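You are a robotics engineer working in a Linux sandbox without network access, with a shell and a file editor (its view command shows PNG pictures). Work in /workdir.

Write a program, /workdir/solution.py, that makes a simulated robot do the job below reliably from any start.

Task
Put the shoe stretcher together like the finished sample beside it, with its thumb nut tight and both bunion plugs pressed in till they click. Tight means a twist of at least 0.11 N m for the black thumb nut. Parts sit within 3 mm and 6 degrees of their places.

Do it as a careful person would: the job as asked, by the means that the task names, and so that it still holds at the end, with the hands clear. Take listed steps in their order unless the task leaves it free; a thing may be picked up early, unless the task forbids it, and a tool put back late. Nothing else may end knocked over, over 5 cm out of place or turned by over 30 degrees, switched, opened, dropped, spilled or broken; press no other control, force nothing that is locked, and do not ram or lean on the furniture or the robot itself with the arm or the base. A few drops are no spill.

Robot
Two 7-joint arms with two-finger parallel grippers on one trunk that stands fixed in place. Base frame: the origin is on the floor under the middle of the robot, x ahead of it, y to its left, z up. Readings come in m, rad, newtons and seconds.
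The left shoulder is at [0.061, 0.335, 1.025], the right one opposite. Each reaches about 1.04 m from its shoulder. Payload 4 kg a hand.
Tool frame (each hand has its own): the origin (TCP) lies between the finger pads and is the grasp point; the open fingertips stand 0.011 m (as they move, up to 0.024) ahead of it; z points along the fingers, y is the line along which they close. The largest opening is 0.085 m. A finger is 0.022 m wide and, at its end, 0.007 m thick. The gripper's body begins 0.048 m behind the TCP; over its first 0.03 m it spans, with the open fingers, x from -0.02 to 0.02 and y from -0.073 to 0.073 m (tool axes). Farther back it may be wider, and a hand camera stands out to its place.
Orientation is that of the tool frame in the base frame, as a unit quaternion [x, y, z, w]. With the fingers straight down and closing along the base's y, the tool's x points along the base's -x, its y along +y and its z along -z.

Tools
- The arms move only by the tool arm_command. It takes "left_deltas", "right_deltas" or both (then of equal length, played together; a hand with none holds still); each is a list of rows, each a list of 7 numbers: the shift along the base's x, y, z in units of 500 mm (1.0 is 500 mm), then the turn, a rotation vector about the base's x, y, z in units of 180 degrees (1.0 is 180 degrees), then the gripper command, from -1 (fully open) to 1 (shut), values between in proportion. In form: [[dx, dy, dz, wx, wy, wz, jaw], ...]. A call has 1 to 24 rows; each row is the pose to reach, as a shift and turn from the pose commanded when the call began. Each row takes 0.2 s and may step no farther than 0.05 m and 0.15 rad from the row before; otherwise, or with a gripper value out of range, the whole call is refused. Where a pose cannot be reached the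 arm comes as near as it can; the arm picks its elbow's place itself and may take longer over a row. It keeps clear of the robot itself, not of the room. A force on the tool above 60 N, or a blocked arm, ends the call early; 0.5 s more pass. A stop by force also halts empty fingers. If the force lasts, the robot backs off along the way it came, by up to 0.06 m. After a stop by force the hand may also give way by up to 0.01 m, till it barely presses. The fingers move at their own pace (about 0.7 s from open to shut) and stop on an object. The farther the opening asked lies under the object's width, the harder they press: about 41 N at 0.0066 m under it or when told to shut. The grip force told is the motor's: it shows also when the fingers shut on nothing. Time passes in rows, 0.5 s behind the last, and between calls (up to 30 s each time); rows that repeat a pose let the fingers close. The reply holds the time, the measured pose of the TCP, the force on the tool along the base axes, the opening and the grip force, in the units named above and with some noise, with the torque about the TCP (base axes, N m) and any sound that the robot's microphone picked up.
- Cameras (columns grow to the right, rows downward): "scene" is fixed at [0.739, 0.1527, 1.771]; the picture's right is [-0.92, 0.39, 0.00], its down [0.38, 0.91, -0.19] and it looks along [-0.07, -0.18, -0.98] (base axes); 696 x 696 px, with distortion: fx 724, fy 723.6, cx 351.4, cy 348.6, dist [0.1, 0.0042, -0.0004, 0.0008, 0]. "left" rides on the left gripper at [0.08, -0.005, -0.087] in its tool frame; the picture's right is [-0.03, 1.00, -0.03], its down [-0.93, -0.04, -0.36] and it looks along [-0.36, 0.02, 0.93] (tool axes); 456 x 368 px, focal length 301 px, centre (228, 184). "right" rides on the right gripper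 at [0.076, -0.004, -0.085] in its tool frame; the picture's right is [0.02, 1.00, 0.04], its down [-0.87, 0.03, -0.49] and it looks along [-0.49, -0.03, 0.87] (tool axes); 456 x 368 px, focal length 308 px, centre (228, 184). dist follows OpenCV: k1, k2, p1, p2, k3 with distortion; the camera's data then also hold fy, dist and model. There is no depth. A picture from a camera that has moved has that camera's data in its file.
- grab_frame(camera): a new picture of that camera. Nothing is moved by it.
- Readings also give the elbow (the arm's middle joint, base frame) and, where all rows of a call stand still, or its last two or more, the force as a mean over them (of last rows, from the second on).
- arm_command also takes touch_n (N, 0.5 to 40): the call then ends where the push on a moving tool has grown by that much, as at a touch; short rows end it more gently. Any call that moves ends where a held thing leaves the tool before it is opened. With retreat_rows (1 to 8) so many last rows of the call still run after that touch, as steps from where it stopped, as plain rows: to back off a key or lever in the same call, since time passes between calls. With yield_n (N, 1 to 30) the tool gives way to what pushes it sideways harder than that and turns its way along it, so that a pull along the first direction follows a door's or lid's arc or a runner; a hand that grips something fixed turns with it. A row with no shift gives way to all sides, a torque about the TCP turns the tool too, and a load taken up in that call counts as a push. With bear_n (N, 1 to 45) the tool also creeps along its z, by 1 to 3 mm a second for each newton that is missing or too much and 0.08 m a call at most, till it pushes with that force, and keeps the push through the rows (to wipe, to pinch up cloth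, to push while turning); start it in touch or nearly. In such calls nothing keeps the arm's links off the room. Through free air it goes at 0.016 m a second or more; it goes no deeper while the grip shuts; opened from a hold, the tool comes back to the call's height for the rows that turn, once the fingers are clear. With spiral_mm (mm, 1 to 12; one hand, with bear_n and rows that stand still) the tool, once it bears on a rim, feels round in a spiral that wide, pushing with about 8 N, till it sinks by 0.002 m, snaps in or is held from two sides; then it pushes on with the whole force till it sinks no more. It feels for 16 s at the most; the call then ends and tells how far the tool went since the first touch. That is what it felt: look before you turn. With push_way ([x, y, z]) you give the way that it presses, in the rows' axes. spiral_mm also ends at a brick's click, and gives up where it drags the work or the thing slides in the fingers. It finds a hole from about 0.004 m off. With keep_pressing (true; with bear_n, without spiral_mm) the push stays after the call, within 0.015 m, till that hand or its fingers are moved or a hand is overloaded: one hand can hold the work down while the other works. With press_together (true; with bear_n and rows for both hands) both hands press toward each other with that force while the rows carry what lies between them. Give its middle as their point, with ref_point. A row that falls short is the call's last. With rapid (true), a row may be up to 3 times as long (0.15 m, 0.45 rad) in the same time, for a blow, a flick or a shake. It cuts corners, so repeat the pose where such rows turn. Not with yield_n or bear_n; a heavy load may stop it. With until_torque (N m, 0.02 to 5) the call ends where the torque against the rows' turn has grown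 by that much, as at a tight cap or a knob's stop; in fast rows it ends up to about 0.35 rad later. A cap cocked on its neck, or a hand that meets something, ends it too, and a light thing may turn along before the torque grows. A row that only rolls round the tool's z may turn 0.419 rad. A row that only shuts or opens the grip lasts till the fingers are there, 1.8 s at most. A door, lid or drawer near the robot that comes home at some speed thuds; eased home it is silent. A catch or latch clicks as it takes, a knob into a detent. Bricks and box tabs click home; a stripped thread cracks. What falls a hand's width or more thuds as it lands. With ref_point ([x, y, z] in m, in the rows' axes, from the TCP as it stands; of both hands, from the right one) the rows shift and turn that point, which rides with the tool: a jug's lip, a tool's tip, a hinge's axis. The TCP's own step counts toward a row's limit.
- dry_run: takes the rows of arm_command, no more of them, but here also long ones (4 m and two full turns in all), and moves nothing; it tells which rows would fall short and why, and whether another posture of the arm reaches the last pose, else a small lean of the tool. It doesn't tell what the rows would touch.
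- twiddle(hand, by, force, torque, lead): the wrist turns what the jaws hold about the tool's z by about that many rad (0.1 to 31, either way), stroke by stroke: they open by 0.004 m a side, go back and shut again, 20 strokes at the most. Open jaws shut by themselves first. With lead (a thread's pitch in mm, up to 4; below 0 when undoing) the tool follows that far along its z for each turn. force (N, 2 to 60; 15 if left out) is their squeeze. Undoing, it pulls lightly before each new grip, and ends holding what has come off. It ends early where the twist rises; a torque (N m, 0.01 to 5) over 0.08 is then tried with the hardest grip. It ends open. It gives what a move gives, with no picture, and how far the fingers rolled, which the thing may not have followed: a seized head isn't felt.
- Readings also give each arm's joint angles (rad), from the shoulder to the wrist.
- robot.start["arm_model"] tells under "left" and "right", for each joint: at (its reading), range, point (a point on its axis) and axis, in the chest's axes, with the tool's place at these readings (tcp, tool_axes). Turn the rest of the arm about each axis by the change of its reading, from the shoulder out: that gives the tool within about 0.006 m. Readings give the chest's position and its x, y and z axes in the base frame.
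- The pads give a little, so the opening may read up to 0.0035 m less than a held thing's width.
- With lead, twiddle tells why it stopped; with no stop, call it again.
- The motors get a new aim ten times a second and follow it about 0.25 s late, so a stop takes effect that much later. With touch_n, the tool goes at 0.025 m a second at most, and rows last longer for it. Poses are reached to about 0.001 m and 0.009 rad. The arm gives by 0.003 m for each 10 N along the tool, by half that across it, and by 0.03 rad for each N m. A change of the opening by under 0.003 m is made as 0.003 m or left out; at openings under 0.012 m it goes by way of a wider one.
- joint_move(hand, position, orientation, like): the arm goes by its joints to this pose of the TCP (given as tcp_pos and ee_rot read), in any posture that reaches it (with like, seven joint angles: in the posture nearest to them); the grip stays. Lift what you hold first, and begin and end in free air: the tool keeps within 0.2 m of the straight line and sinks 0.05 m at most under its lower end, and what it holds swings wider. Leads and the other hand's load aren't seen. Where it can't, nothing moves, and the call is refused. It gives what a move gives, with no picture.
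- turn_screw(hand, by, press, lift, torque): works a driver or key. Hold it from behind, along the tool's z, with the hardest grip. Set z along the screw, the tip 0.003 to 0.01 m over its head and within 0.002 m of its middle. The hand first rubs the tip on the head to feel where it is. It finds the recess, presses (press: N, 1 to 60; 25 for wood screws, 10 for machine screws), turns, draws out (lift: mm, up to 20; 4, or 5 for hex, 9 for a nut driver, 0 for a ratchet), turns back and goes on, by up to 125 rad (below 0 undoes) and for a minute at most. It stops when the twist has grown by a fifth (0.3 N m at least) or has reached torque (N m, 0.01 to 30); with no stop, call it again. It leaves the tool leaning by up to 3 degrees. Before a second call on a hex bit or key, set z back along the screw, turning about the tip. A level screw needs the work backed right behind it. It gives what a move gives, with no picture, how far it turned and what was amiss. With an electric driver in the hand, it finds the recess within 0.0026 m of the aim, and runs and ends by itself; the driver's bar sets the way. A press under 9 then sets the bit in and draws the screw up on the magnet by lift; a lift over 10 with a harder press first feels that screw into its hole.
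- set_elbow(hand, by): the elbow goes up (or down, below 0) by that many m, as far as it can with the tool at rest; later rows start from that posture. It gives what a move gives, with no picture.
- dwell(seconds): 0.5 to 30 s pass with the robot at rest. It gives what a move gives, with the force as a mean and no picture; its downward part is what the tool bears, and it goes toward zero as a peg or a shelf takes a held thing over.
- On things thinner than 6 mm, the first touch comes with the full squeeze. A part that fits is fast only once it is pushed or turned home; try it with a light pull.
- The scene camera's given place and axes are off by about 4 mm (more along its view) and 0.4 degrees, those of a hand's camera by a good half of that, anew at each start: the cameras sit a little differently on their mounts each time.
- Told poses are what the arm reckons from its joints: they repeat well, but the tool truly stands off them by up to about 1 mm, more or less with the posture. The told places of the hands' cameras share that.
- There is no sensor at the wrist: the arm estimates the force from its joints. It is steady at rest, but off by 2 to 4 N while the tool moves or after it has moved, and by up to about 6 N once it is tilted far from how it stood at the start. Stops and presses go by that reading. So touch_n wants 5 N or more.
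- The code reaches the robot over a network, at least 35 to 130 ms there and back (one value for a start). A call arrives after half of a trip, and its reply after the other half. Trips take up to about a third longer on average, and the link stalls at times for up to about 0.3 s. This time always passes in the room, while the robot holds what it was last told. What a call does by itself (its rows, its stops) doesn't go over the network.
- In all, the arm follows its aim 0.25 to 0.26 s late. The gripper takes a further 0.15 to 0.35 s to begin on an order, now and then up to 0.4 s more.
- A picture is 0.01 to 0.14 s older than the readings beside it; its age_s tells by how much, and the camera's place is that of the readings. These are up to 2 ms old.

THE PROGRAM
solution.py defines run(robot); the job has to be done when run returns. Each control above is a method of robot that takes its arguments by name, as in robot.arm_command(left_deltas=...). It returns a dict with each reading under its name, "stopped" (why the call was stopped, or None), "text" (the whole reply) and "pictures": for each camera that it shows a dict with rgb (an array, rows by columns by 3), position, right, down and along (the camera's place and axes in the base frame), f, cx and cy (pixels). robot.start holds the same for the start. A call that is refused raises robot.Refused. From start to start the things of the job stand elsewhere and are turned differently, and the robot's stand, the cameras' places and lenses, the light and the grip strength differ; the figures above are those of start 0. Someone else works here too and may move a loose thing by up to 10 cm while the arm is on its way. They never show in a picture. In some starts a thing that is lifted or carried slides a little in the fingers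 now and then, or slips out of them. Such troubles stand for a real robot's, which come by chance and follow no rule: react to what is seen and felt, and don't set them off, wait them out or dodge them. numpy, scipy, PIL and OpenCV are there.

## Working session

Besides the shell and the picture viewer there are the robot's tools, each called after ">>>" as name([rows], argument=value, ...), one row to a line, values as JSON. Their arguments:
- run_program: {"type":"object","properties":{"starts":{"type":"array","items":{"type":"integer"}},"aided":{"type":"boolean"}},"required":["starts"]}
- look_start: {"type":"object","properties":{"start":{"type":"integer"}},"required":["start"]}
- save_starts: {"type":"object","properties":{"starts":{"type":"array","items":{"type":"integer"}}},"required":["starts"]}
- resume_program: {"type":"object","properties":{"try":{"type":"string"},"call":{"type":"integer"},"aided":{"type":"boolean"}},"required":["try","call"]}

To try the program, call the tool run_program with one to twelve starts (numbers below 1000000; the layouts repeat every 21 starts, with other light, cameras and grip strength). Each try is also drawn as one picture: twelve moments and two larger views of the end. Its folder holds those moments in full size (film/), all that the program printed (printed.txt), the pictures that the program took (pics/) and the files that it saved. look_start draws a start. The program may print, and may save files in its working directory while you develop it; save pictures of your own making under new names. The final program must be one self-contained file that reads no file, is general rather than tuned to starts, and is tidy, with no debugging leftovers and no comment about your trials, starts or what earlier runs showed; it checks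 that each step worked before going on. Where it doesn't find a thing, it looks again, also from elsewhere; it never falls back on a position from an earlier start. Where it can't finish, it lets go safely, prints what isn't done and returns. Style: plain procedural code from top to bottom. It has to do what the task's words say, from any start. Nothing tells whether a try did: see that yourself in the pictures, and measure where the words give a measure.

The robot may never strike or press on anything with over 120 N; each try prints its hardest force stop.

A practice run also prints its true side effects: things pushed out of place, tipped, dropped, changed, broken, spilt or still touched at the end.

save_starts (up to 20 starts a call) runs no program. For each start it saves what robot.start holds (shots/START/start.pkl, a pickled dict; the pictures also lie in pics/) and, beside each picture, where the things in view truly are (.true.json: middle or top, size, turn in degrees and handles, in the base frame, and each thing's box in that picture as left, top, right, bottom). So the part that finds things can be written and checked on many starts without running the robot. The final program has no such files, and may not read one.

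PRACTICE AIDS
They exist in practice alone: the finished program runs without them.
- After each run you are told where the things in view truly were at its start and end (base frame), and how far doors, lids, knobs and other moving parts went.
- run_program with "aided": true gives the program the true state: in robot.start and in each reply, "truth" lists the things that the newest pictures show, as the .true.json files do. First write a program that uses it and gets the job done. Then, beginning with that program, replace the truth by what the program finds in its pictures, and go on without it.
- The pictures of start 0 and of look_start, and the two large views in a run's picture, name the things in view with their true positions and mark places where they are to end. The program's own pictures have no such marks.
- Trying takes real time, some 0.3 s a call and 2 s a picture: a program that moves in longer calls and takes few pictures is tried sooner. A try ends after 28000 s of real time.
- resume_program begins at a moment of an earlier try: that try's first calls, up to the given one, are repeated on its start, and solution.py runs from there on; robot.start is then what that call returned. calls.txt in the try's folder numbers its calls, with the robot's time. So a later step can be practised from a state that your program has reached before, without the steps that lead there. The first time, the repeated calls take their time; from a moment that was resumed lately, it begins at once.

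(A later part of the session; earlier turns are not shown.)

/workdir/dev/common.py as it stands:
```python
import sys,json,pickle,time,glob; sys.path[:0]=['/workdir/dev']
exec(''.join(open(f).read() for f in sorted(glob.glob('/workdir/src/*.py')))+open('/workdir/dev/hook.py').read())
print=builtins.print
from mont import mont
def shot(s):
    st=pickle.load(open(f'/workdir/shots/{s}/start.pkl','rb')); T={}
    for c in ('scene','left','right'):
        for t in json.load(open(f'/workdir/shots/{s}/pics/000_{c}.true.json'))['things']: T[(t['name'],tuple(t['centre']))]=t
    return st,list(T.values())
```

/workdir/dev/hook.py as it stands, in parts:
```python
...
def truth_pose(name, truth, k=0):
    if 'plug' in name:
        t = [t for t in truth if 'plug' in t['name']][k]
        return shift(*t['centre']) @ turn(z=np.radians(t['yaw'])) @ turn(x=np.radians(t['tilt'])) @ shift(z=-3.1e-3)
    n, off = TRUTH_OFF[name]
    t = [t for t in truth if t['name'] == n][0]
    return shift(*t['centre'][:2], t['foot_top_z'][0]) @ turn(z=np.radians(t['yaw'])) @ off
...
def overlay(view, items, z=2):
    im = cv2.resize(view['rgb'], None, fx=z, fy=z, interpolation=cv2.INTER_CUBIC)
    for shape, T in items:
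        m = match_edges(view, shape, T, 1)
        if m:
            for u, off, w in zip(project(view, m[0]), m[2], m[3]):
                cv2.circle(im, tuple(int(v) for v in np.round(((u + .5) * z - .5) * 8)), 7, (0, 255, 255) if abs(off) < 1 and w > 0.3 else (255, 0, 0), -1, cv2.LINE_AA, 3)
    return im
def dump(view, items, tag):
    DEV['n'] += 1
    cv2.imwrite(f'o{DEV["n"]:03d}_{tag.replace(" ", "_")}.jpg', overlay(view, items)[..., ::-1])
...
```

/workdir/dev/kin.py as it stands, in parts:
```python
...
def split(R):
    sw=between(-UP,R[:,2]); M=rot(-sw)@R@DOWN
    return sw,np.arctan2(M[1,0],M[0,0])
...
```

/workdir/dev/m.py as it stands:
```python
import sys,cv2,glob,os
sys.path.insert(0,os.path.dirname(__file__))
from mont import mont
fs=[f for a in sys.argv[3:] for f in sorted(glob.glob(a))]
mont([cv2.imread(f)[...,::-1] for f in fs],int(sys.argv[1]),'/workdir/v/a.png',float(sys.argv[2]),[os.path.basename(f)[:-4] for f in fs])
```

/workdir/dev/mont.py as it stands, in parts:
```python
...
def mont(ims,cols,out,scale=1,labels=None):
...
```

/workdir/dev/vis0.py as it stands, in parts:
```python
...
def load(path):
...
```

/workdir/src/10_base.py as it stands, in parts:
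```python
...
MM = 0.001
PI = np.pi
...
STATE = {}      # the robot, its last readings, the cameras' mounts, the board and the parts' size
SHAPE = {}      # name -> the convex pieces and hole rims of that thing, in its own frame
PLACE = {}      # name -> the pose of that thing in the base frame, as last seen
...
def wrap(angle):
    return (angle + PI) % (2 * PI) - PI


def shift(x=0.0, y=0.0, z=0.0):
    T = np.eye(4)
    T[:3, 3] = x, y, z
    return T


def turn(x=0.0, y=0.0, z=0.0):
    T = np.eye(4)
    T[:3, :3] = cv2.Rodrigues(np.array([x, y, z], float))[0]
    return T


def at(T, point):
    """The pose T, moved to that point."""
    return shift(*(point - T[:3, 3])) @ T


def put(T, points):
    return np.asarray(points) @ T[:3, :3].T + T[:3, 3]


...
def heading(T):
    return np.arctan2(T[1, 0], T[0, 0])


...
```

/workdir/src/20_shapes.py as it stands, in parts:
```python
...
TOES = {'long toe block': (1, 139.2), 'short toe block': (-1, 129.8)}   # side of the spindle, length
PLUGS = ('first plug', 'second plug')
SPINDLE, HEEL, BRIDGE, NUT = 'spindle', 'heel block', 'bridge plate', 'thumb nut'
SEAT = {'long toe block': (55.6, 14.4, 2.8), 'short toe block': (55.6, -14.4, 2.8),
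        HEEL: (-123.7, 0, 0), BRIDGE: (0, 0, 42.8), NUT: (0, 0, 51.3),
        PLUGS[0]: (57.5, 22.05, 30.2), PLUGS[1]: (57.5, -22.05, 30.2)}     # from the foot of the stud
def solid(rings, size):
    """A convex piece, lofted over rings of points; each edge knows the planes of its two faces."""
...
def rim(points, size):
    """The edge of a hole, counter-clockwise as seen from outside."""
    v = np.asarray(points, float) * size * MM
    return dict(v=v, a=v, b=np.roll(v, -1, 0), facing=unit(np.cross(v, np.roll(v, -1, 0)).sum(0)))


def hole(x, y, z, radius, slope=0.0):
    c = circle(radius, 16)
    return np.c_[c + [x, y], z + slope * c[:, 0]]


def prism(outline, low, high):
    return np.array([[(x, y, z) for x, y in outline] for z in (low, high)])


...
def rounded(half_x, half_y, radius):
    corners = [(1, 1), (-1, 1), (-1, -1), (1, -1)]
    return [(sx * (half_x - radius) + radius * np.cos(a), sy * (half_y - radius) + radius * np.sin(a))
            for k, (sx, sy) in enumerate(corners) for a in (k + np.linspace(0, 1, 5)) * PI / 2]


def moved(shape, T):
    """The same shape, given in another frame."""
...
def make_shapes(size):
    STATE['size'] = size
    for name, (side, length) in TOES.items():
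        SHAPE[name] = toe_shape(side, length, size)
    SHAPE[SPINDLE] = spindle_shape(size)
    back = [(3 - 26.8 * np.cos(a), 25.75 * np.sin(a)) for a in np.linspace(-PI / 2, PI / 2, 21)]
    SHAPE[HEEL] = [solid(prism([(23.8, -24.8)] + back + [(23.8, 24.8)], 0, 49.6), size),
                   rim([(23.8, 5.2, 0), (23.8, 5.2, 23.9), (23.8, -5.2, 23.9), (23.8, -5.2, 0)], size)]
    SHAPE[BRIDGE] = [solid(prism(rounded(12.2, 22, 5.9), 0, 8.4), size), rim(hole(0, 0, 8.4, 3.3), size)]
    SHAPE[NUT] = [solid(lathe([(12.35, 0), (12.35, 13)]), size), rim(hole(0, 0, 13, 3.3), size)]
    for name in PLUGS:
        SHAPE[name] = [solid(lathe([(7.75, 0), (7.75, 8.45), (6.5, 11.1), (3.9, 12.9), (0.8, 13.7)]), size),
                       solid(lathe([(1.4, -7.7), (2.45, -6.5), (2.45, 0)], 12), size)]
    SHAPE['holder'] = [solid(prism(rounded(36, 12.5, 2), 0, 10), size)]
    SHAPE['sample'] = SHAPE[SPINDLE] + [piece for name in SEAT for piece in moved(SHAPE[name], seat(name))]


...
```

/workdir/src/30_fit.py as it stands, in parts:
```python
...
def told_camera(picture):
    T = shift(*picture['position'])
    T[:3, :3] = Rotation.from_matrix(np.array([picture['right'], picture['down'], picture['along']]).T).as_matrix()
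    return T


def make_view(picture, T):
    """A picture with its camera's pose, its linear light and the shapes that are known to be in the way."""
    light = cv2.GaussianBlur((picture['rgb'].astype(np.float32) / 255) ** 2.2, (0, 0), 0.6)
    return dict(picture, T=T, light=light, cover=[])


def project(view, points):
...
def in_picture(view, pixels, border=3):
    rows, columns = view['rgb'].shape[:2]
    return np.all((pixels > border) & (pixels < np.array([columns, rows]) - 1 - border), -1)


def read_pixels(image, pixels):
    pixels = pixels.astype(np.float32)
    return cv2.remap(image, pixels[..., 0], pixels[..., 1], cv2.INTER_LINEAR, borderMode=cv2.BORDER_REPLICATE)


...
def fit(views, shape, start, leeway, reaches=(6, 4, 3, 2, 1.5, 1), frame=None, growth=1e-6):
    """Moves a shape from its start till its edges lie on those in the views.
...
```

```bash
cd /workdir && cat dev/exp1.py dev/exp5.py dev/exp6.py; cat dev/mont.py; cat shots/0/pics/000_scene.true.json | head -c 2500
```

```text
def view_pose(hand, target, R, dist):
    M = STATE['mount'][hand]
    aim = put(M, unit([0, -0.15, 1]) * dist)
    return at(R, target - R[:3, :3] @ aim)
def ok(hand, T):
    s, b, r = posture(hand, T)
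    return 0.33 < s < 0.722 and 0.3 < b < 1.95 and abs(r) < 2.8
def goto(hand, T, z=None):
    z = STATE['zb'] + 0.14 if z is None else z
    now = tool(hand)
    if now[2, 3] < z - 0.005: move(hand, at(now, np.r_[now[:2, 3], z]))
    move(hand, at(T, np.r_[T[:2, 3], max(z, T[2, 3])]))
    if T[2, 3] < z: move(hand, T)
def measure(hand, name, T, G, grow=1e-6, shape=None):
    vs = []
    for dy in (0.04, -0.04, 0):
        P = G @ shift(-0.02, dy, -0.06)
        if not ok(hand, P): print('skip', posture(hand, P)); continue
        (move if vs else goto)(hand, P); vs.append(look(hand))
    try: T = truth_pose(name, DEV['truth']) if 'plug' not in name else T
    except IndexError: pass
    shape = shape or SHAPE[name]
    F, sc, g = fit(vs, shape, T, [.003] * 3 + [0, 0, .05], growth=grow)
    print('measure', name, show(inv(T) @ F), round(sc, 2), g)
    dump(vs[-1], [(shape, F)], name)
    return F
def inhand(hand, name, H):
    v = look(hand)
    F, sc, g = fit([v], SHAPE[name], v['tool'] @ H, [.001, .001, .001, .02, .02, .02], frame=v['tool'])
    print('inhand', name, show(inv(v['tool'] @ H) @ F), round(sc, 2))
    dump(v, [(SHAPE[name], F)], 'held ' + name)
    return inv(v['tool']) @ F
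def begin(robot):
    STATE.update(robot=robot, readings=dict(robot.start), opening=dict(left=.085, right=.085), mount={}); STATE['told mount'] = {}
def run(robot):
    begin(robot)
    tr = robot.start['truth']
    make_shapes([t for t in tr if 'spindle' in t['name']][0]['size'][0] / 0.315)
    S = truth_pose(SPINDLE, tr); STATE['zb'] = S[2, 3]
    for h in SIDE:
        move(h, shift(.62, .25 * SIDE[h], .9) @ DOWN); calibrate(h)
        print(h, show(inv(STATE['told mount'][h]) @ STATE['mount'][h]))
    move('left', shift(.4, .4, 1) @ DOWN)
    h = 'right'
    built = list(SHAPE[SPINDLE])
    for name, depth in (('long toe block', 6), ('short toe block', 10)):
        side = TOES[name][0]
        T = truth_pose(name, tr)
        Gs = [shift(-0.008, side * 0.010, depth * MM + tip_lead(0.037)) @ turn(z=a) @ DOWN for a in (PI, 0)]
        G = [g for g in Gs if ok(h, T @ g) and ok(h, S @ seat(name) @ g)][0]
        T = measure(h, name, T, T @ G)
        grip(h, 0.055); move(h, T @ G @ shift(z=-.03), .02); settle(h, T @ G)
        H = inv(tool(h)) @ T
        print('w', grip(h, 0.025), reading(h, 'finger_force'), reading(h, 'ft_force'))
        move(h, shift(z=.04) @ tool(h), .015)
        print(reading(h, 'ft_force'))
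        H = inhand(h, name, H)
        goto(h, shift(z=.05) @ S @ seat(name) @ inv(H))
        H = inhand(h, name, H)
        vs = []
        for d in (shift(0, side * .04, .05), shift(-.0, side * .02, .035), shift(0, 0, .026)):
            move(h, S @ d @ seat(name) @ inv(H)); v = look(h); v['cover'] += moved(SHAPE[name], v['tool'] @ H); vs.append(v)
            if len(vs) == 1: S = S0 = truth_pose(SPINDLE, DEV['truth'])
            S, sc, g = fit(vs, built, S, [.003, .003, .001, 0, 0, .03]); print('spindle', show(inv(S0) @ S), sc)
            dump(v, [(built, S)], 'spindle')
        goal = S @ seat(name) @ inv(H)
        settle(h, shift(z=.021) @ goal); print('err', show(inv(shift(z=.021) @ goal) @ tool(h)), reading(h, 'ft_force'))
        play(h, line_to(h, shift(z=-.003) @ goal, .002), touch_n=8)
        print('left to go', show(inv(goal) @ tool(h)))
        H = inhand(h, name, H)
        print('w', grip(h, 0.042), reading(h, 'ft_force'))
        move(h, shift(z=.06) @ tool(h), .01)
        v = look(h)
        built += moved(SHAPE[name], seat(name))
        S, sc, g = fit([v], built, S, [.003, .003, .001, 0, 0, .03]); print('built', show(inv(S0) @ S), sc)
        dump(v, [(built, S)], 'built')
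        print([t for t in DEV['truth'] if 'toe' in t['name'] or 'spindle' in t['name']])
def run(robot):
    for k in range(3):
        try: return run1(robot)
        except Trouble as e: print('TROUBLE', e)
def run1(robot):
    tr, S = resume(robot)
    print([t for t in tr if 'plug' in t['name']])
    built = list(SHAPE[SPINDLE]) + [p for n in list(TOES) for p in moved(SHAPE[n], seat(n))]
    h = 'right'
    for k, name in enumerate(PLUGS[:1]):
        T = truth_pose(name, tr, 0)
        # plug frame: y up, z dome.  tool x toward the dome, z down, leaning toward the stem
        B = np.eye(4); B[:3, :3] = np.array([[0, 0, 1], [-1, 0, 0], [0, -1, 0.]]).T
        tilt = 0.26
        G = shift(0, -.0068 + .0049, .0045) @ B @ turn(y=-tilt) @ shift(.006, 0, .0049 - tip_lead(.015))
        G = shift(0, .012 * np.sin(tilt), 0) @ G
        vs = []
        for dy in (.04, -.04, 0):
            (move if vs else goto)(h, T @ G @ shift(-.03, dy, -.04)); vs.append(look(h))
        F, sc, g = fit(vs, SHAPE[name], T, [.003] * 3 + [0, 0, .1]); print('plug', show(inv(T) @ F), sc); T = F
        dump(vs[-1], [(SHAPE[name], T)], 'plug')
        grip(h, .03); move(h, T @ G @ shift(z=-.02), .02); settle(h, T @ G)
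        H = inv(tool(h)) @ T
        print('w', grip(h, .005), reading(h, 'finger_force'), reading(h, 'ft_force'))
        move(h, shift(z=.04) @ tool(h), .015)
        H = inhand(h, name, H)
        c = [(abs(wrap(np.arctan2(*(turn(z=a) @ inv(H))[1::-1, 2]) - PI + 0.3)), a) for a in np.arange(0, 6.28, .1)]
        sym = turn(z=min(c)[1])
        print(posture(h, S @ seat(name) @ sym @ inv(H)))
        S = aim(h, name, H, S, built, (shift(.02, -.02, .04), shift(.015, 0, .025), shift(0, 0, .014)), seat(name) @ sym)
        H = inhand(h, name, H)
        goal = S @ seat(name) @ sym @ inv(H)
        settle(h, shift(z=.011) @ goal); print('err', show(tool(h) @ H @ inv(shift(z=.011) @ S @ seat(name) @ sym) @ shift(*goal[:3, 3])), show(goal), reading(h, 'ft_force'))
        play(h, line_to(h, shift(z=-.003) @ goal, .001), touch_n=6)
        print('left to go', show(inv(S @ seat(name) @ sym) @ tool(h) @ H))
        inhand(h, name, H); print([t for t in DEV['truth'] if 'plug' in t['name']])
        if k == 1:
            play(h, line_to(h, shift(z=-.012) @ goal, .001), touch_n=30)
            print('left to go', show(inv(S @ seat(name) @ sym) @ tool(h) @ H))
            inhand(h, name, H); print([t for t in DEV['truth'] if 'plug' in t['name']])
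        grip(h, .022)
        move(h, shift(z=.03) @ tool(h), .01)
        v = look(h); dump(v, [(built, S), (SHAPE[name], S @ seat(name))], 'placed'); print([t for t in DEV['truth'] if 'plug' in t['name']])
        grip(h, .085)
    grip(h, 0)
    for name in PLUGS[:1]:
        G = min([S @ seat(name) @ shift(0, 0, .0137 + tip_lead(0)) @ turn(z=a) @ DOWN for a in (0, PI)], key=lambda T: abs(posture(h, T)[2]))
        goto(h, shift(z=.015) @ G); settle(h, shift(z=.012) @ G)
        for f in (6, 20, 40):
            play(h, line_to(h, shift(z=-.02) @ tool(h), .001), touch_n=f)
            print('left to go', show(inv(G) @ tool(h)))
            move(h, shift(z=.012) @ G, .01)
            v = look(h); print([t for t in DEV['truth'] if 'plug' in t['name']])
        dump(v, [(built, S), (SHAPE[name], S @ seat(name))], 'pressed')
    move(h, shift(z=.1) @ tool(h))
def tr_(h):
    call('grab_frame', camera=h); print([t for t in DEV['truth'] if ('plug' in t['name'] and t['centre'][0] > .6) or 'long' in t['name']])
def orbit(h, S, tag):
    grip(h, .085); vs = []
    for a in (.3, -.5, -1.3, -2.1):
        P = view_pose(h, put(S @ seat(PLUGS[0]), [0, 0, 0]), turn(z=a + .6) @ turn(y=-.55) @ DOWN, .135)
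        if ok(h, P): move(h, P); vs.append(look(h))
    B, sc, g = fit(vs, SHAPE['long toe block'], S @ seat('long toe block'), [.003] * 3 + [.02] * 3)
    P0 = B @ inv(seat('long toe block')) @ seat(PLUGS[0])
    P, sc, g = fit(vs, SHAPE[PLUGS[0]][:1], P0, [.003] * 3 + [.1, .1, 0])
    print(tag, len(vs), show(inv(S) @ B), 'plug', show(inv(P0) @ P), sc)
    for v in vs: dump(v, [(SHAPE[PLUGS[0]][:1], P)], tag)
    return P0
def run(robot):
    begin(robot); call('dwell', seconds=.5); h = 'right'; STATE['opening'][h] = 0
    tr_(h)
    settle(h, shift(z=-.002) @ tool(h))
    press(h, 42, .014)
    tr, S = resume(robot)
    P0 = orbit(h, S, 'snapped')
    for a in (0, PI / 2):
        G = min([at(S, P0[:3, 3]) @ shift(0, 0, .005 + tip_lead(.015)) @ turn(z=a + b) @ DOWN for b in (0, PI)], key=lambda T: abs(posture(h, T)[2]))
        grip(h, .022); move(h, shift(z=.05) @ G); settle(h, G); grip(h, .008); tr_(h); grip(h, .022); move(h, shift(z=.05) @ G); tr_(h)
    orbit(h, S, 'gripped')
import sys,pickle,cv2,numpy as np
def mont(ims,cols,out,scale=1,labels=None):
    ims=[cv2.resize(i,None,fx=scale,fy=scale,interpolation=cv2.INTER_CUBIC) if scale!=1 else i.copy() for i in ims]
    H=max(i.shape[0] for i in ims); W=max(i.shape[1] for i in ims)
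    rows=(len(ims)+cols-1)//cols
    M=np.zeros((rows*H,cols*W,3),np.uint8)
    for k,i in enumerate(ims):
        i=np.ascontiguousarray(i)
        if labels: cv2.putText(i,str(labels[k]),(3,14),0,0.5,(255,255,0),1)
        M[k//cols*H:k//cols*H+i.shape[0],k%cols*W:k%cols*W+i.shape[1]]=i
    cv2.imwrite(out,M[...,::-1])
if __name__=='__main__':
    L=pickle.load(open(sys.argv[1],'rb'))
    idx=eval(sys.argv[2])
    mont([L[i]['rgb'] for i in idx],int(sys.argv[3]),'/workdir/v/a.png',float(sys.argv[4]),[f"{i} {L[i]['tag']}" for i in idx])
{"time_s": 0.0, "things": [{"name": "stretcher spindle", "centre": [0.749, 0.02, 0.766], "size": [0.308, 0.065, 0.063], "yaw": -90.0, "tilt": 0, "foot_top_z": [0.734, 0.797], "box": [259, 303, 363, 510]}, {"name": "long toe block", "centre": [0.783, -0.242, 0.754], "size": [0.136, 0.036, 0.039], "yaw": 47.0, "tilt": 0, "foot_top_z": [0.734, 0.774], "box": [193, 195, 247, 290]}, {"name": "short toe block", "centre": [0.687, -0.264, 0.754], "size": [0.127, 0.036, 0.039], "yaw": -124.0, "tilt": 0, "foot_top_z": [0.734, 0.774], "box": [253, 170, 294, 255]}, {"name": "brass bridge plate", "centre": [0.632, 0.167, 0.739], "size": [0.024, 0.043, 0.008], "yaw": 93.0, "tilt": 0, "foot_top_z": [0.734, 0.743], "box": [412, 455, 445, 482]}, {"name": "heel block", "centre": [0.643, 0.321, 0.759], "size": [0.047, 0.05, 0.049], "yaw": -108.0, "tilt": 0, "foot_top_z": [0.734, 0.783], "box": [447, 559, 492, 603]}, {"name": "black thumb nut", "centre": [0.597, 0.091, 0.741], "size": [0.024, 0.024, 0.013], "yaw": -158.0, "tilt": 0, "foot_top_z": [0.734, 0.747], "box": [420, 399, 438, 418]}, {"name": "white bunion plug", "centre": [0.61, -0.013, 0.742], "size": [0.015, 0.015, 0.021], "yaw": -176.0, "tilt": 90, "foot_top_z": [0.734, 0.749], "box": [387, 338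, 399, 353]}, {"name": "white bunion plug", "centre": [0.66, -0.172, 0.742], "size": [0.015, 0.015, 0.021], "yaw": -24.0, "tilt": 90, "foot_top_z": [0.734, 0.749], "box": [311, 256, 324, 268]}]}
```

```bash
cd /workdir && cat dev/exp4.py dev/col.py; python3 dev/m.py 4 0.6 'shots/[0-7]/pics/000_scene.png'
```

```text
def run(robot):
    begin(robot); call('dwell', seconds=.5); h = 'right'; STATE['opening'].update(right=.036, left=.04)
    def tr_():
        call('grab_frame', camera=h); return [t['yaw'] for t in DEV['truth'] if 'nut' in t['name'] or 'spindle' in t['name'] or 'bridge' in t['name']]
    call('twiddle', hand=h, by=20, lead=1.0, torque=0.3); print(tr_())
    grip(h, 0); print(reading(h, 'ft_torque'), reading(h, 'finger_force'))
    for s in [-1] * 8 + [1] * 22:
        T = tool(h); r = play(h, [T @ turn(z=s * .025 * i) for i in (1, 2, 3)]); print(s, reading(h, 'ft_torque')[2], reading('left', 'ft_force')[0], tr_(), end=' ')
    grip(h, .032)
exec(open('/workdir/dev/common.py').read())
make_shapes(1.)
D={}; cams=[]; ims=[]
for s in range(40):
    st,tr=shot(s); p=st['pictures']['scene']; v=make_view(p,told_camera(p)); cams.append(p['position'])
    S=truth_pose(SPINDLE,tr)
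    allsh=[q for n in list(TOES)+[HEEL,SPINDLE] for q in moved(SHAPE[n],truth_pose(n,tr))]
    F,sc,g=max((fit([v],allsh,shift(x,y),[.01,.01,.01,0,0,.01],frame=S) for x in (-.008,0,.008) for y in (-.008,0,.008)),key=lambda r:r[1]); v['T']=inv(F)@v['T']
    col=lambda P:np.log(read_pixels(cv2.GaussianBlur(v['rgb'].astype(np.float32),(0,0),.8),project(v,np.array(P))[None])[0]+8)
    g=np.array([(x,y,0) for x in np.linspace(-.2,.2,30) for y in np.linspace(-.1,.1,20)]); B=np.median(col(put(S,g)),0)
    f=lambda c:np.c_[c[:,0]-c[:,1],c[:,2]-c[:,1],c.mean(1)]
    D.setdefault('boardabs',[]).append(f(B[None]))
    pts={'toe':put(truth_pose('long toe block',tr),[(-.05,.005,.04),(-.015,.012,.03),(.04,.005,.015)]),'heel':put(truth_pose(HEEL,tr),[(0,0,.05)]),
         'bridge':put(truth_pose(BRIDGE,tr),[(0,.013,.008),(0,-.013,.008)]),'nut':put(truth_pose(NUT,tr),[(0,.007,.013),(0,-.007,.013)]),
         'plate':put(S,[(.055,0,.003),(.06,.02,.003)]),'knob':put(S,[(-.205,.01,.03),(-.205,-.01,.03)]),'plug':[put(truth_pose(PLUGS[0],tr,k),(0,0,.006)) for k in range(sum('plug' in t['name'] for t in tr))],
         'cloth':[(x,S[1,3]-.42,.72) for x in (.65,.7,.75)]}
    for k,P in pts.items(): D.setdefault(k,[]).append(f(col(P)-B))
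    b=[t for t in tr if 'board' in t['name']]; sm=[t for t in tr if 'sample' in t['name']]
    if b:
        b=b[0]; k=b['size'][0]/.743; Tb=shift(*b['centre'][:2],S[2,3])@turn(z=np.radians(b['yaw']))
        if s<21: print(s,b['centre'],b['size'],round(S[2,3]-b['foot_top_z'][0],3),sm and (put(inv(Tb),sm[0]['centre'])/k*1000).round(0),sm and sm[0]['yaw']-b['yaw'])
        X,Y=np.meshgrid(np.arange(-420,420,1.6),np.arange(230,-230,-1.6))
        if s<21: ims.append(read_pixels(v['rgb'],project(v,put(Tb,np.dstack([X,Y,0*X])*MM*k))))
for k,d in D.items(): d=np.vstack(d); print(k,np.percentile(d,[1,10,50,90,99],axis=0).T.round(2).tolist())
print(np.min(cams,0),np.max(cams,0)); mont(ims[:15],3,'v/a.png')
```

View /workdir/v/a.png

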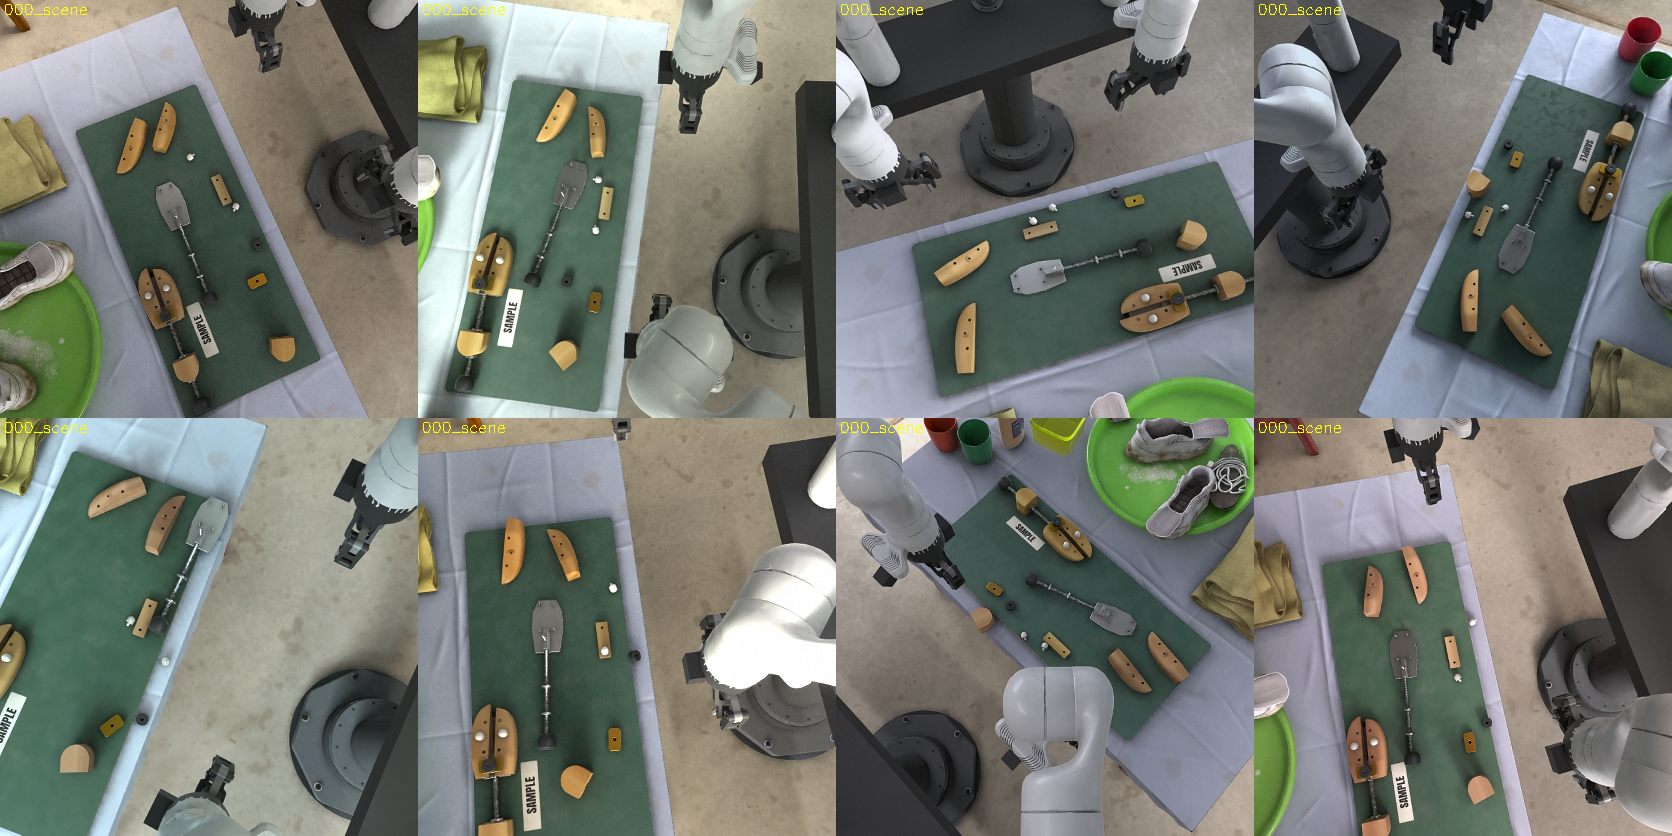

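```bash
cd /workdir && cat > dev/t1.py <<'E'
exec(open('/workdir/dev/common.py').read())
ims=[];lab=[];cl={}
for s in range(40):
    st,tr=shot(s); p=st['pictures']['scene']; v=make_view(p,told_camera(p))
    zb=truth_pose(SPINDLE,tr)[2,3]
    b=[t for t in tr if 'board' in t['name']]
    for t in tr:
        part=any(k in t['name'] for k in ('plug','nut','bridge','heel','toe','spindle'))
        if part and (t['foot_top_z'][0]<zb-.003 or t['tilt']!=(90 if 'plug' in t['name'] else 0)):
            print(s,t['name'][-9:],t['tilt'],round(t['foot_top_z'][0]-zb,3),end=' | ')
            u=project(v,t['centre']); ims.append(cv2.getRectSubPix(p['rgb'],(50,50),tuple(u))); lab.append(s)
        if not part and b and 'board' not in t['name']:
            Tb=shift(*b[0]['centre'][:2],zb)@turn(z=np.radians(b[0]['yaw']))
            cl.setdefault(t['name'],[]).append(np.r_[put(inv(Tb),t['centre'])[:2],t['size'][:2],t['foot_top_z'][1]-zb])
print()
for k,d in cl.items(): print(k,len(d),np.min(d,0).round(3),np.max(d,0).round(3))
mont(ims,8,'v/a.png',3.5,lab)
E
python3 dev/t1.py
```

```text
4 thumb nut 0 -0.012 | 4 nion plug 180 -0.012 | 5 thumb nut 40 -0.013 | 5 nion plug 0 0.002 | 6 eel block 0 -0.012 | 7 nion plug 90 -0.013 | 9 nion plug 90 -0.014 | 10 nion plug 90 -0.015 | 12 nion plug 90 -0.013 | 16 nion plug 90 -0.012 | 17 thumb nut 0 -0.012 | 19 nion plug 90 -0.013 | 19 nion plug 90 -0.013 | 20 thumb nut 0 -0.011 | 20 nion plug 90 -0.011 | 25 thumb nut 0 -0.012 | 25 nion plug 180 -0.012 | 26 thumb nut 40 -0.013 | 26 nion plug 0 0.002 | 27 eel block 0 -0.012 | 28 nion plug 90 -0.013 | 30 nion plug 90 -0.014 | 31 nion plug 90 -0.015 | 33 nion plug 90 -0.013 | 37 nion plug 90 -0.012 | 38 thumb nut 0 -0.012 | 
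finished sample stretcher 22 [-0.199  0.118  0.33   0.083  0.064] [-0.186  0.125  0.352  0.089  0.069]
green brush pot 2 [-0.477  0.122  0.087  0.085  0.069] [-0.47   0.146  0.093  0.091  0.071]
red brush pot 1 [-0.575  0.082  0.093  0.091  0.071] [-0.575  0.082  0.093  0.091  0.071]
dish soap bottle 1 [-0.472  0.257  0.084  0.054  0.235] [-0.472  0.257  0.084  0.054  0.235]
```

View /workdir/v/a.png

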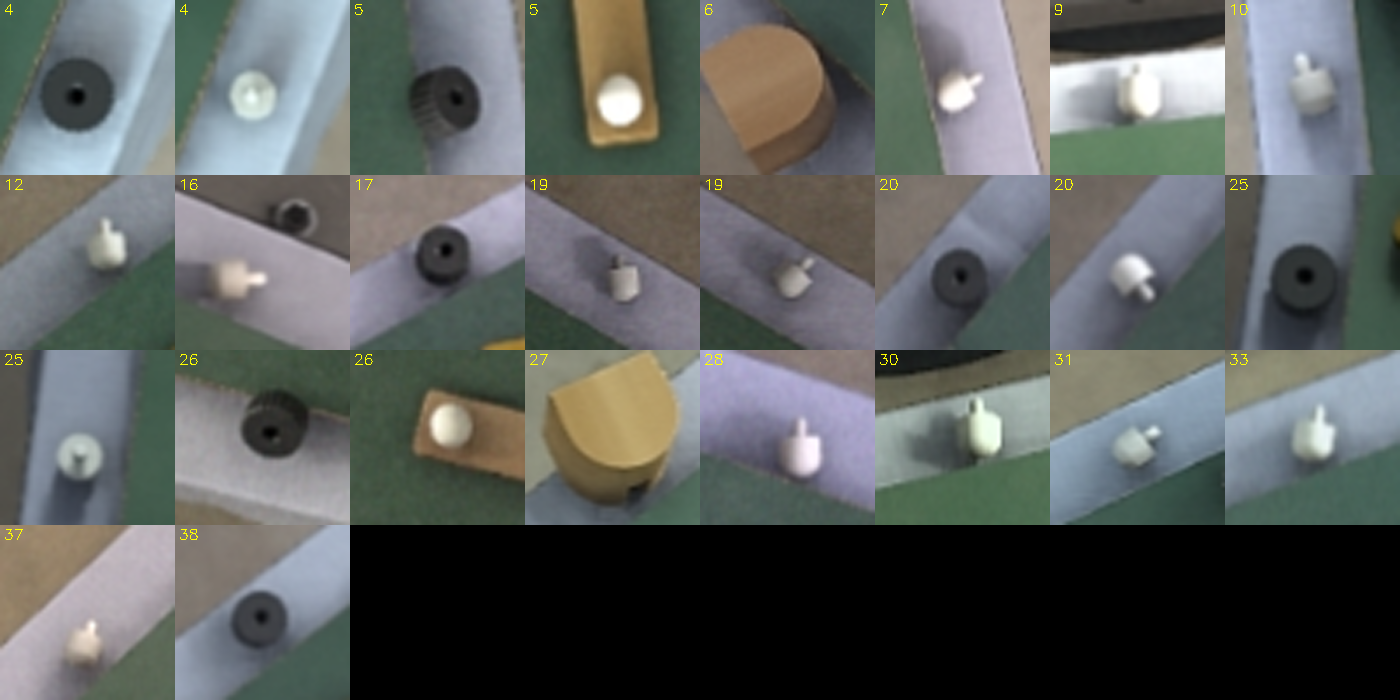

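```bash
cd /workdir && python3 - <<'E'
import re
s=open('src/20_shapes.py').read()
s=s.replace("""SPINDLE, HEEL, BRIDGE, NUT = 'spindle', 'heel block', 'bridge plate', 'thumb nut'
""","""SPINDLE, HEEL, BRIDGE, NUT = 'spindle', 'heel block', 'bridge plate', 'thumb nut'
BOARD, HOLDER, SAMPLE = 'board', 'plug holder', 'sample'
""")
s=s.replace("""    SHAPE['holder'] = [solid(prism(rounded(36, 12.5, 2), 0, 10), size)]
    SHAPE['sample'] =""","""    SHAPE[BOARD] = [solid(prism(rounded(371.5, 167, 8), -11.5, 0), size)]
    SHAPE[HOLDER] = [solid(prism(rounded(39, 12.5, 2), 0, 10), size)] + [rim(hole(x, 0, 10, 2.7), size) for x in (-26, 26)]
    SHAPE[SAMPLE] =""")
open('src/20_shapes.py','w').write(s)
s=open('src/30_fit.py').read()
s=s.replace('''    """A picture with its camera's pose, its linear light and the shapes that are known to be in the way."""
    light = cv2.GaussianBlur((picture['rgb'].astype(np.float32) / 255) ** 2.2, (0, 0), 0.6)
    return dict(picture, T=T, light=light, cover=[])
''','''    """A picture with its camera's pose and the shapes that are known to be in the way.

    light is linear; tint is logarithmic: red less green, blue less green, and brightness.
    """
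    rgb = picture['rgb'].astype(np.float32)
    red, green, blue = cv2.split(np.log(cv2.GaussianBlur(rgb, (0, 0), 0.9) + 8))
    return dict(picture, T=T, light=cv2.GaussianBlur((rgb / 255) ** 2.2, (0, 0), 0.6), cover=[],
                tint=np.dstack([red - green, blue - green, (red + green + blue) / 3]))
''')
open('src/30_fit.py','w').write(s)
E
cat > src/35_find.py <<'E'
# ---------------------------------------------------------------- finding things in pictures

# The ranges of a material's tint, less the tint of the board.
WOOD = (0.30, -0.60, -0.35), (0.80, -0.02, 1.30)
BRASS = (0.28, -2.00, -0.60), (0.80, -0.45, 0.90)
BLACK = (0.10, 0.02, -1.60), (0.32, 0.30, 0.10)
STEEL = (0.12, 0.00, -1.60), (0.31, 0.24, 0.70)
WHITE = (0.10, -0.05, 0.35), (0.34, 0.22, 2.00)
MATERIALS = {SAMPLE: [WOOD, BRASS, STEEL], SPINDLE: [STEEL], 'long toe block': [WOOD], 'short toe block': [WOOD],
             HEEL: [WOOD], HOLDER: [WOOD], BRIDGE: [BRASS], NUT: [BLACK], PLUGS[0]: [WHITE], PLUGS[1]: [WHITE]}


def grid(half_x, half_y, cell):
    x, y = np.meshgrid(np.arange(-half_x, half_x, cell), np.arange(-half_y, half_y, cell))
    return np.dstack([x, y, 0 * x])


def on_level(eye, points, z):
    """Where the lines of sight through the points meet that height."""
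    return eye + (points - eye) * (z - eye[2]) / (points - eye)[..., 2:]


def paint(image, corners):
    hull = cv2.convexHull(np.clip(corners * 16, -1e6, 1e6).round().astype(np.int32))
    cv2.fillConvexPoly(image, hull, 1.0, shift=4)


def find_board(view, height):
    """The pose of the green board, or None."""
    cell = 4 * MM
    points = grid(0.4, 0.8, cell) + [0.75, 0, height]
    pixels = project(view, points)
    tint, seen = cv2.blur(read_pixels(view['tint'], pixels), (3, 3)), in_picture(view, pixels)
    green = seen & (tint[..., 0] + tint[..., 1] < -0.2) & (tint[..., 0] < -0.08) & (tint[..., 1] > -0.45)
    green &= tint[..., 2] < np.percentile(tint[seen][:, 2], 45)
    for _ in range(2):
        if green.sum() < 2000:
            return None
        off = tint - np.median(tint[green], 0)
        green = seen & (norm(off[..., :2], axis=2) < 0.08) & (np.abs(off[..., 2]) < 0.5)
        green = cv2.morphologyEx(green.astype(np.uint8), cv2.MORPH_OPEN, np.ones((3, 3)))
        labels = cv2.connectedComponents(cv2.morphologyEx(green, cv2.MORPH_CLOSE, np.ones((7, 7))))[1]
        green = labels == 1 + np.argmax(np.bincount(labels.ravel(), minlength=2)[1:])
    corners = cv2.boxPoints(cv2.minAreaRect(points[green][:, :2].astype(np.float32)))
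    along = max(corners[1] - corners[0], corners[2] - corners[1], key=norm)
    middle = shift(*corners.mean(0), height) @ turn(z=np.arctan2(along[1], along[0]) % PI - PI)
    unseen = SHAPE[BOARD][0]['v'][:, 0].max() - norm(along) / 2
    fits = [fit([view], SHAPE[BOARD], middle @ shift(end * unseen), [0.02, 0.02, 0, 0, 0, 0.05], growth=0.02)
            for end in (-1, 0, 1)]
    T, share, _ = max(fits, key=lambda found: found[1])
    return T if share > 0.3 else None


def ground(point):
    """The height of the board or, beside it, of the table."""
    corners = SHAPE[BOARD][0]['v']
    beside = np.any(np.abs(put(inv(PLACE[BOARD]), point)[:2]) > corners.max(0)[:2])
    return PLACE[BOARD][2, 3] + beside * corners[:, 2].min()


def resting(name, T):
    """The thing, turned as in T, with its middle over the origin and its lowest point on z = 0."""
    T = at(T, np.zeros(3))
    v = put(T, np.vstack([piece['v'] for piece in SHAPE[name]]))
    return shift(*-(v.min(0) + v.max(0))[:2] / 2, -v[:, 2].min()) @ T


def ways_to_lie(name):
    """Turns of a thing that its bare outline does not tell apart; the first is the usual one."""
    if name in PLUGS:
        return [turn(z=a) @ turn(y=PI / 2) for a in np.arange(8) * PI / 4] + [turn(), turn(y=PI)]
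    if name == NUT:
        return [turn()] + [turn(z=a) @ turn(y=0.7) for a in np.arange(6) * PI / 3]
    count = 8 if name == HEEL else 2 if name in TOES else 1
    return [turn(z=a) for a in np.arange(count) * 2 * PI / count]


def likeness(view, name, others):
    """How much each pixel looks like the thing's material (0 to 1); what is known to be something else does not."""
    board = project(view, put(PLACE[BOARD], grid(0.35, 0.15, 0.01)))
    taken = np.zeros(view['rgb'].shape[:2], np.float32)
    for piece in others + view['cover']:
        paint(taken, project(view, piece['v']))
    taken = cv2.dilate(taken, np.ones((3, 3)))
    bare = in_picture(view, board) & (read_pixels(taken, board) == 0)
    if bare.sum() < 20:
        return 0 * taken
    tint = view['tint'] - np.median(read_pixels(view['tint'], board)[bare], 0)
    inside = [np.minimum(tint - low, high - tint) / [0.08, 0.1, 0.3] + 0.5 for low, high in MATERIALS[name]]
    like = np.clip(inside, 0, 1).prod(3).max(0)
    if name in PLUGS:
        distance = (view['T'][2, 3] - PLACE[BOARD][2, 3]) / max(-view['T'][2, 2], 0.5)
        disc = cv2.getStructuringElement(cv2.MORPH_ELLIPSE, (int(0.021 * view['f'] / distance) | 1,) * 2)
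        cream = tint[..., 2] - 2 * tint[..., 1] + 2 * np.minimum(tint[..., 0], 0.26)
        like *= np.clip(cv2.morphologyEx((cream * like).astype(np.float32), cv2.MORPH_TOPHAT, disc) / 0.2 - 0.4, 0, 1)
    return (like * (1 - taken)).astype(np.float32)


def template(shape, sight, half, cell):
    """Weights that ask for the shape's silhouette to be filled and for a band round it to be empty."""
    inside = np.zeros((2 * half + 1,) * 2, np.float32)
    for piece in shape:
        paint(inside, (piece['v'][:, :2] - piece['v'][:, 2:] * sight[:2] / sight[2]) / cell + half)
    band = cv2.dilate(inside, np.ones((3, 3)), iterations=3) - inside
    return inside / inside.sum() - 0.7 * band / band.sum()


def candidates(view, name, others, count):
    """The places in the view whose colour and outline suit the thing best: (score, point, heading)."""
    shape = moved(SHAPE[name], resting(name, ways_to_lie(name)[0]))
    v = np.vstack([piece['v'] for piece in shape])
    radius, waist = norm(v[:, :2], axis=1).max(), min(v[:, 2].max() / 2, 0.02)
    cell = max(1.5 * MM, radius / 40)
    level = PLACE[BOARD] @ shift(z=waist)
    points = put(level, grid(0.45, 0.24, cell))
    pixels = project(view, points)
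    field = read_pixels(likeness(view, name, others), pixels) * in_picture(view, pixels, 0)
    headings = np.linspace(0, 2 * PI, int(radius / 1.5 / MM) if radius > 0.02 else 1, endpoint=False)
    sight = level[:3, :3].T @ view['T'][:3, 2]
    scores = np.array([cv2.filter2D(field, -1, template(moved(shape, turn(z=a) @ shift(z=-waist)), sight,
                                                        int((radius + waist) / cell) + 4, cell)) for a in headings])
    best, found = scores.max(0), []
    while len(found) < count and best.max() > 0.25:
        row, column = np.unravel_index(best.argmax(), best.shape)
        found.append((best[row, column], points[row, column], heading(level) + headings[scores[:, row, column].argmax()]))
        best[norm(points - points[row, column], axis=2) < min(1.2 * radius, 0.04)] = 0
    return found


def search(view, name, others):
    """Where the thing may lie in the view: (merit, pose), the likeliest first."""
    found = []
    for score, point, angle in candidates(view, name, others, 6 if name in PLUGS else 3):
        foot = on_level(view['T'][:3, 3], point, point[2] + ground(point) - PLACE[BOARD][2, 3])
        spot = shift(*foot[:2], ground(point)) @ turn(z=angle)
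        fits = [fit([view], SHAPE[name], spot @ resting(name, way), [4 * MM, 4 * MM, 0, 0, 0, 0.3], (4, 3, 2, 1.5, 1, 1),
                    growth=STATE['size doubt']) for way in ways_to_lie(name)]
        T, share, _ = max(fits, key=lambda result: result[1])
        found.append((share * np.sqrt(score), T))
    return sorted(found, key=lambda result: -result[0])


E
cat > dev/t2.py <<'E'
exec(open('/workdir/dev/common.py').read())
known=int(sys.argv[1]); ims=[]
for s in eval(sys.argv[2]):
    st,tr=shot(s); p=st['pictures']['scene']; v=make_view(p,told_camera(p)); PLACE.clear(); t0=time.time()
    S=truth_pose(SPINDLE,tr)
    make_shapes([t for t in tr if 'spindle' in t['name']][0]['size'][0]/.315 if known else 1.); STATE['size doubt']=.005 if known else .02
    B=find_board(v,S[2,3] if known else .73)
    if B is None: print(s,'no board'); continue
    PLACE[BOARD]=B; out=f'{s:2d}'; others=[]
    for name in MATERIALS:
        f=search(v,name,others)
        if not f: out+=f' | {name[:4]} NONE'; continue
        m,T=f[0]
        if m>.35: PLACE[name]=T; others+=moved(SHAPE[name],T)
        try:
            Ts=[truth_pose(name,tr,k) for k in range(sum('plug' in t['name'] for t in tr) if name in PLUGS else 1)]
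            d=min(norm((T-X)[:2,3]) for X in Ts); a=abs(wrap(heading(T)-heading(Ts[0])))
            bad=d>.025 or (a>.2 and name in (SPINDLE,HEEL,*TOES))
        except (KeyError,IndexError): bad=None
        out+=f' | {name[:4]} {m:.2f}/{f[1][0] if f[1:] else 0:.2f}'+(' BAD' if bad else '')
    print(out.replace('0.','.'),round(time.time()-t0),flush=True)
    cv2.imwrite(f'v/s{s:02d}.jpg',overlay(v,[(SHAPE[n],T) for n,T in PLACE.items()])[...,::-1])
E
export OMP_NUM_THREADS=1 OPENBLAS_NUM_THREADS=1; (python3 dev/t2.py 1 'range(0,10)' > /tmp/a.txt 2>&1 &) ; python3 dev/t2.py 1 'range(10,20)' > /tmp/b.txt 2>&1; sleep 5; cat /tmp/a.txt /tmp/b.txt
```

```text
 0 | samp .67/.24 | spin .59/.25 | long .83/.47 | shor .84/.23 | heel .80/.28 | plug .87/.28 BAD | brid .95/.00 | thum .69/.44 | firs .85/.73 | seco .73/.51 5
 1 | samp .66/.22 | spin .56/.25 | long .83/.47 | shor .87/.27 | heel .76/.15 | plug .82/.25 BAD | brid .85/.00 | thum .59/.29 | firs .85/.79 | seco .79/.43 5
 2 | samp .63/.18 | spin .59/.18 | long .83/.40 | shor .95/.23 | heel .78/.19 | plug .62/.15 BAD | brid .63/.00 | thum .69/.20 | firs .84/.72 | seco .72/.47 4
 3 | samp .61/.14 | spin .61/.21 | long .79/.51 | shor .89/.27 | heel .87/.25 | plug .82/.28 BAD | brid .74/.00 | thum .76/.24 | firs .67/.49 | seco .49/.49 BAD 5
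 4 | samp .21/.08 | spin .49/.16 | long .83/.30 | shor .74/.43 | heel .76/.27 | plug .71/.29 BAD | brid .89/.00 | thum .82/.27 | firs .83/.80 | seco .80/.80 BAD 5
 5 | samp .62/.19 | spin .54/.25 | long .76/.61 | shor .93/.32 | heel .75/.41 | plug .77/.31 | brid .92/.22 | thum .73/.00 | firs .90/.53 | seco .53/.41 BAD 4
 6 | samp .65/.23 | spin .67/.22 | long .84/.44 | shor .89/.30 | heel .83/.40 | plug .73/.34 BAD | brid .71/.00 | thum .77/.36 | firs .65/.61 | seco .61/.58 5
 7 | samp .67/.23 | spin .65/.23 | long .87/.44 | shor .78/.22 | heel .66/.29 | plug .91/.32 BAD | brid .85/.00 | thum .78/.38 | firs .68/.58 | seco .58/.55 BAD 4
 8 | samp .67/.07 | spin .67/.20 | long .91/.53 | shor .88/.26 | heel .47/.26 BAD | plug .83/.25 BAD | brid .77/.00 | thum .70/.31 | firs .85/.79 | seco .79/.49 5
 9 | samp .69/.19 | spin .60/.15 | long .92/.44 | shor .86/.24 | heel .80/.19 | plug .64/.21 BAD | brid .65/.00 | thum .72/.24 | firs .49/.42 | seco .42/.41 BAD 4
10 | samp .66/.13 | spin .66/.18 | long .87/.50 | shor .88/.25 | heel .84/.25 | plug .89/.29 BAD | brid .76/.00 | thum .67/.30 | firs .63/.59 | seco .59/.58 5
11 | samp .61/.09 | spin .68/.21 | long .86/.55 | shor .92/.32 | heel .79/.33 | plug .64/.27 BAD | brid .76/.00 | thum .78/.30 | firs .68/.54 | seco .54/.53 5
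12 | samp .62/.22 | spin .60/.24 | long .83/.65 | shor .88/.41 | heel .73/.24 | plug .92/.41 BAD | brid .71/.00 | thum .68/.34 | firs .65/.57 | seco .57/.54 4
13 | samp .70/.23 | spin .61/.23 | long .93/.45 | shor .84/.23 | heel .78/.20 | plug .81/.24 BAD | brid .92/.00 | thum .64/.43 | firs .82/.73 | seco .73/.49 5
14 | samp .68/.22 | spin .64/.24 | long .89/.51 | shor .88/.31 | heel .76/.34 | plug .86/.25 BAD | brid .89/.26 | thum .71/.23 | firs .76/.73 | seco .73/.65 5
15 | samp .68/.07 | spin .61/.22 | long .78/.51 | shor .84/.28 | heel .75/.15 | plug .58/.00 BAD | brid .70/.00 | thum .67/.33 | firs .68/.65 | seco .65/.48 5
16 | samp .08/.08 | spin .54/.17 | long .82/.61 | shor .79/.60 | heel .73/.29 | plug .66/.25 BAD | brid .67/.41 | thum .69/.52 | firs .69/.68 BAD | seco .68/.62 BAD 4
17 | samp .70/.19 | spin .64/.18 | long .83/.57 | shor .82/.34 | heel .46/.22 BAD | plug .61/.20 BAD | brid .63/.00 | thum .81/.41 | firs .69/.67 | seco .67/.56 5
18 | samp .62/.14 | spin .61/.27 | long .90/.48 | shor .75/.27 | heel .77/.23 | plug .82/.28 BAD | brid .80/.00 | thum .71/.43 | firs .68/.45 | seco .45/.36 5
19 | samp .68/.27 | spin .63/.31 | long .79/.60 | shor .91/.36 | heel .87/.40 | plug .93/.30 BAD | brid .88/.00 | thum .71/.39 | firs .63/.55 BAD | seco .58/.55 BAD 5
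```

```bash
cd /workdir && sed -i "s/'plug holder'/'holder'/" src/20_shapes.py && cat > dev/t3.py <<'E'
exec(open('/workdir/dev/common.py').read())
ims=[];lab=[]
for s in eval(sys.argv[1]):
    st,tr=shot(s); p=st['pictures']['scene']; v=make_view(p,told_camera(p)); PLACE.clear(); t0=time.time()
    S=truth_pose(SPINDLE,tr)
    make_shapes([t for t in tr if 'spindle' in t['name']][0]['size'][0]/.315); STATE['size doubt']=.005
    fn=f'/tmp/pl{s}.pkl'
    if os.path.exists(fn): PLACE.update(pickle.load(open(fn,'rb')))
    else:
        PLACE[BOARD]=find_board(v,S[2,3]); others=[]
        for name in list(MATERIALS)[:-2]:
            f=search(v,name,others)
            if f and f[0][0]>.35: PLACE[name]=f[0][1]; others+=moved(SHAPE[name],PLACE[name])
        pickle.dump(PLACE,open(fn,'wb'))
    others=[q for n in PLACE if n!=BOARD for q in moved(SHAPE[n],PLACE[n])]
    P=project(v,put(PLACE[BOARD]@shift(z=.007),grid(.45,.24,.0015)))
    im=read_pixels(v['rgb'],P)//2; im[...,0]=np.maximum(im[...,0],read_pixels(likeness(v,PLUGS[0],others),P)*255)
    out=''
    for m,T in search(v,PLUGS[0],others):
        q=(put(inv(PLACE[BOARD]),T[:3,3])[:2]+[.45,.24])/.0015
        cv2.putText(im,f'{m:.2f}'[1:],(int(q[0])+8,int(q[1])),0,.4,(0,255,255))
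        d=min(norm(T[:2,3]-t['centre'][:2]) for t in tr if 'plug' in t['name']); out+=f' {m:.2f}'+'*'*int(d<.025)
    print(s,out)
    ims.append(im);lab.append(s)
mont(ims[:9],3,'v/a.png',1,lab)
E
export OMP_NUM_THREADS=1 OPENBLAS_NUM_THREADS=1; python3 dev/t3.py '[3,5,7,9,16,19]'
```

```text
3  0.67* 0.49 0.49* 0.46 0.44 0.40
5  0.90* 0.53 0.41 0.39 0.36 0.33
7  0.68* 0.58 0.55 0.48 0.43* 0.21
9  0.49* 0.42 0.41 0.40 0.39 0.36
16  0.69 0.68 0.62* 0.44 0.41 0.38*
19  0.63 0.55 0.51* 0.48* 0.48 0.47
```

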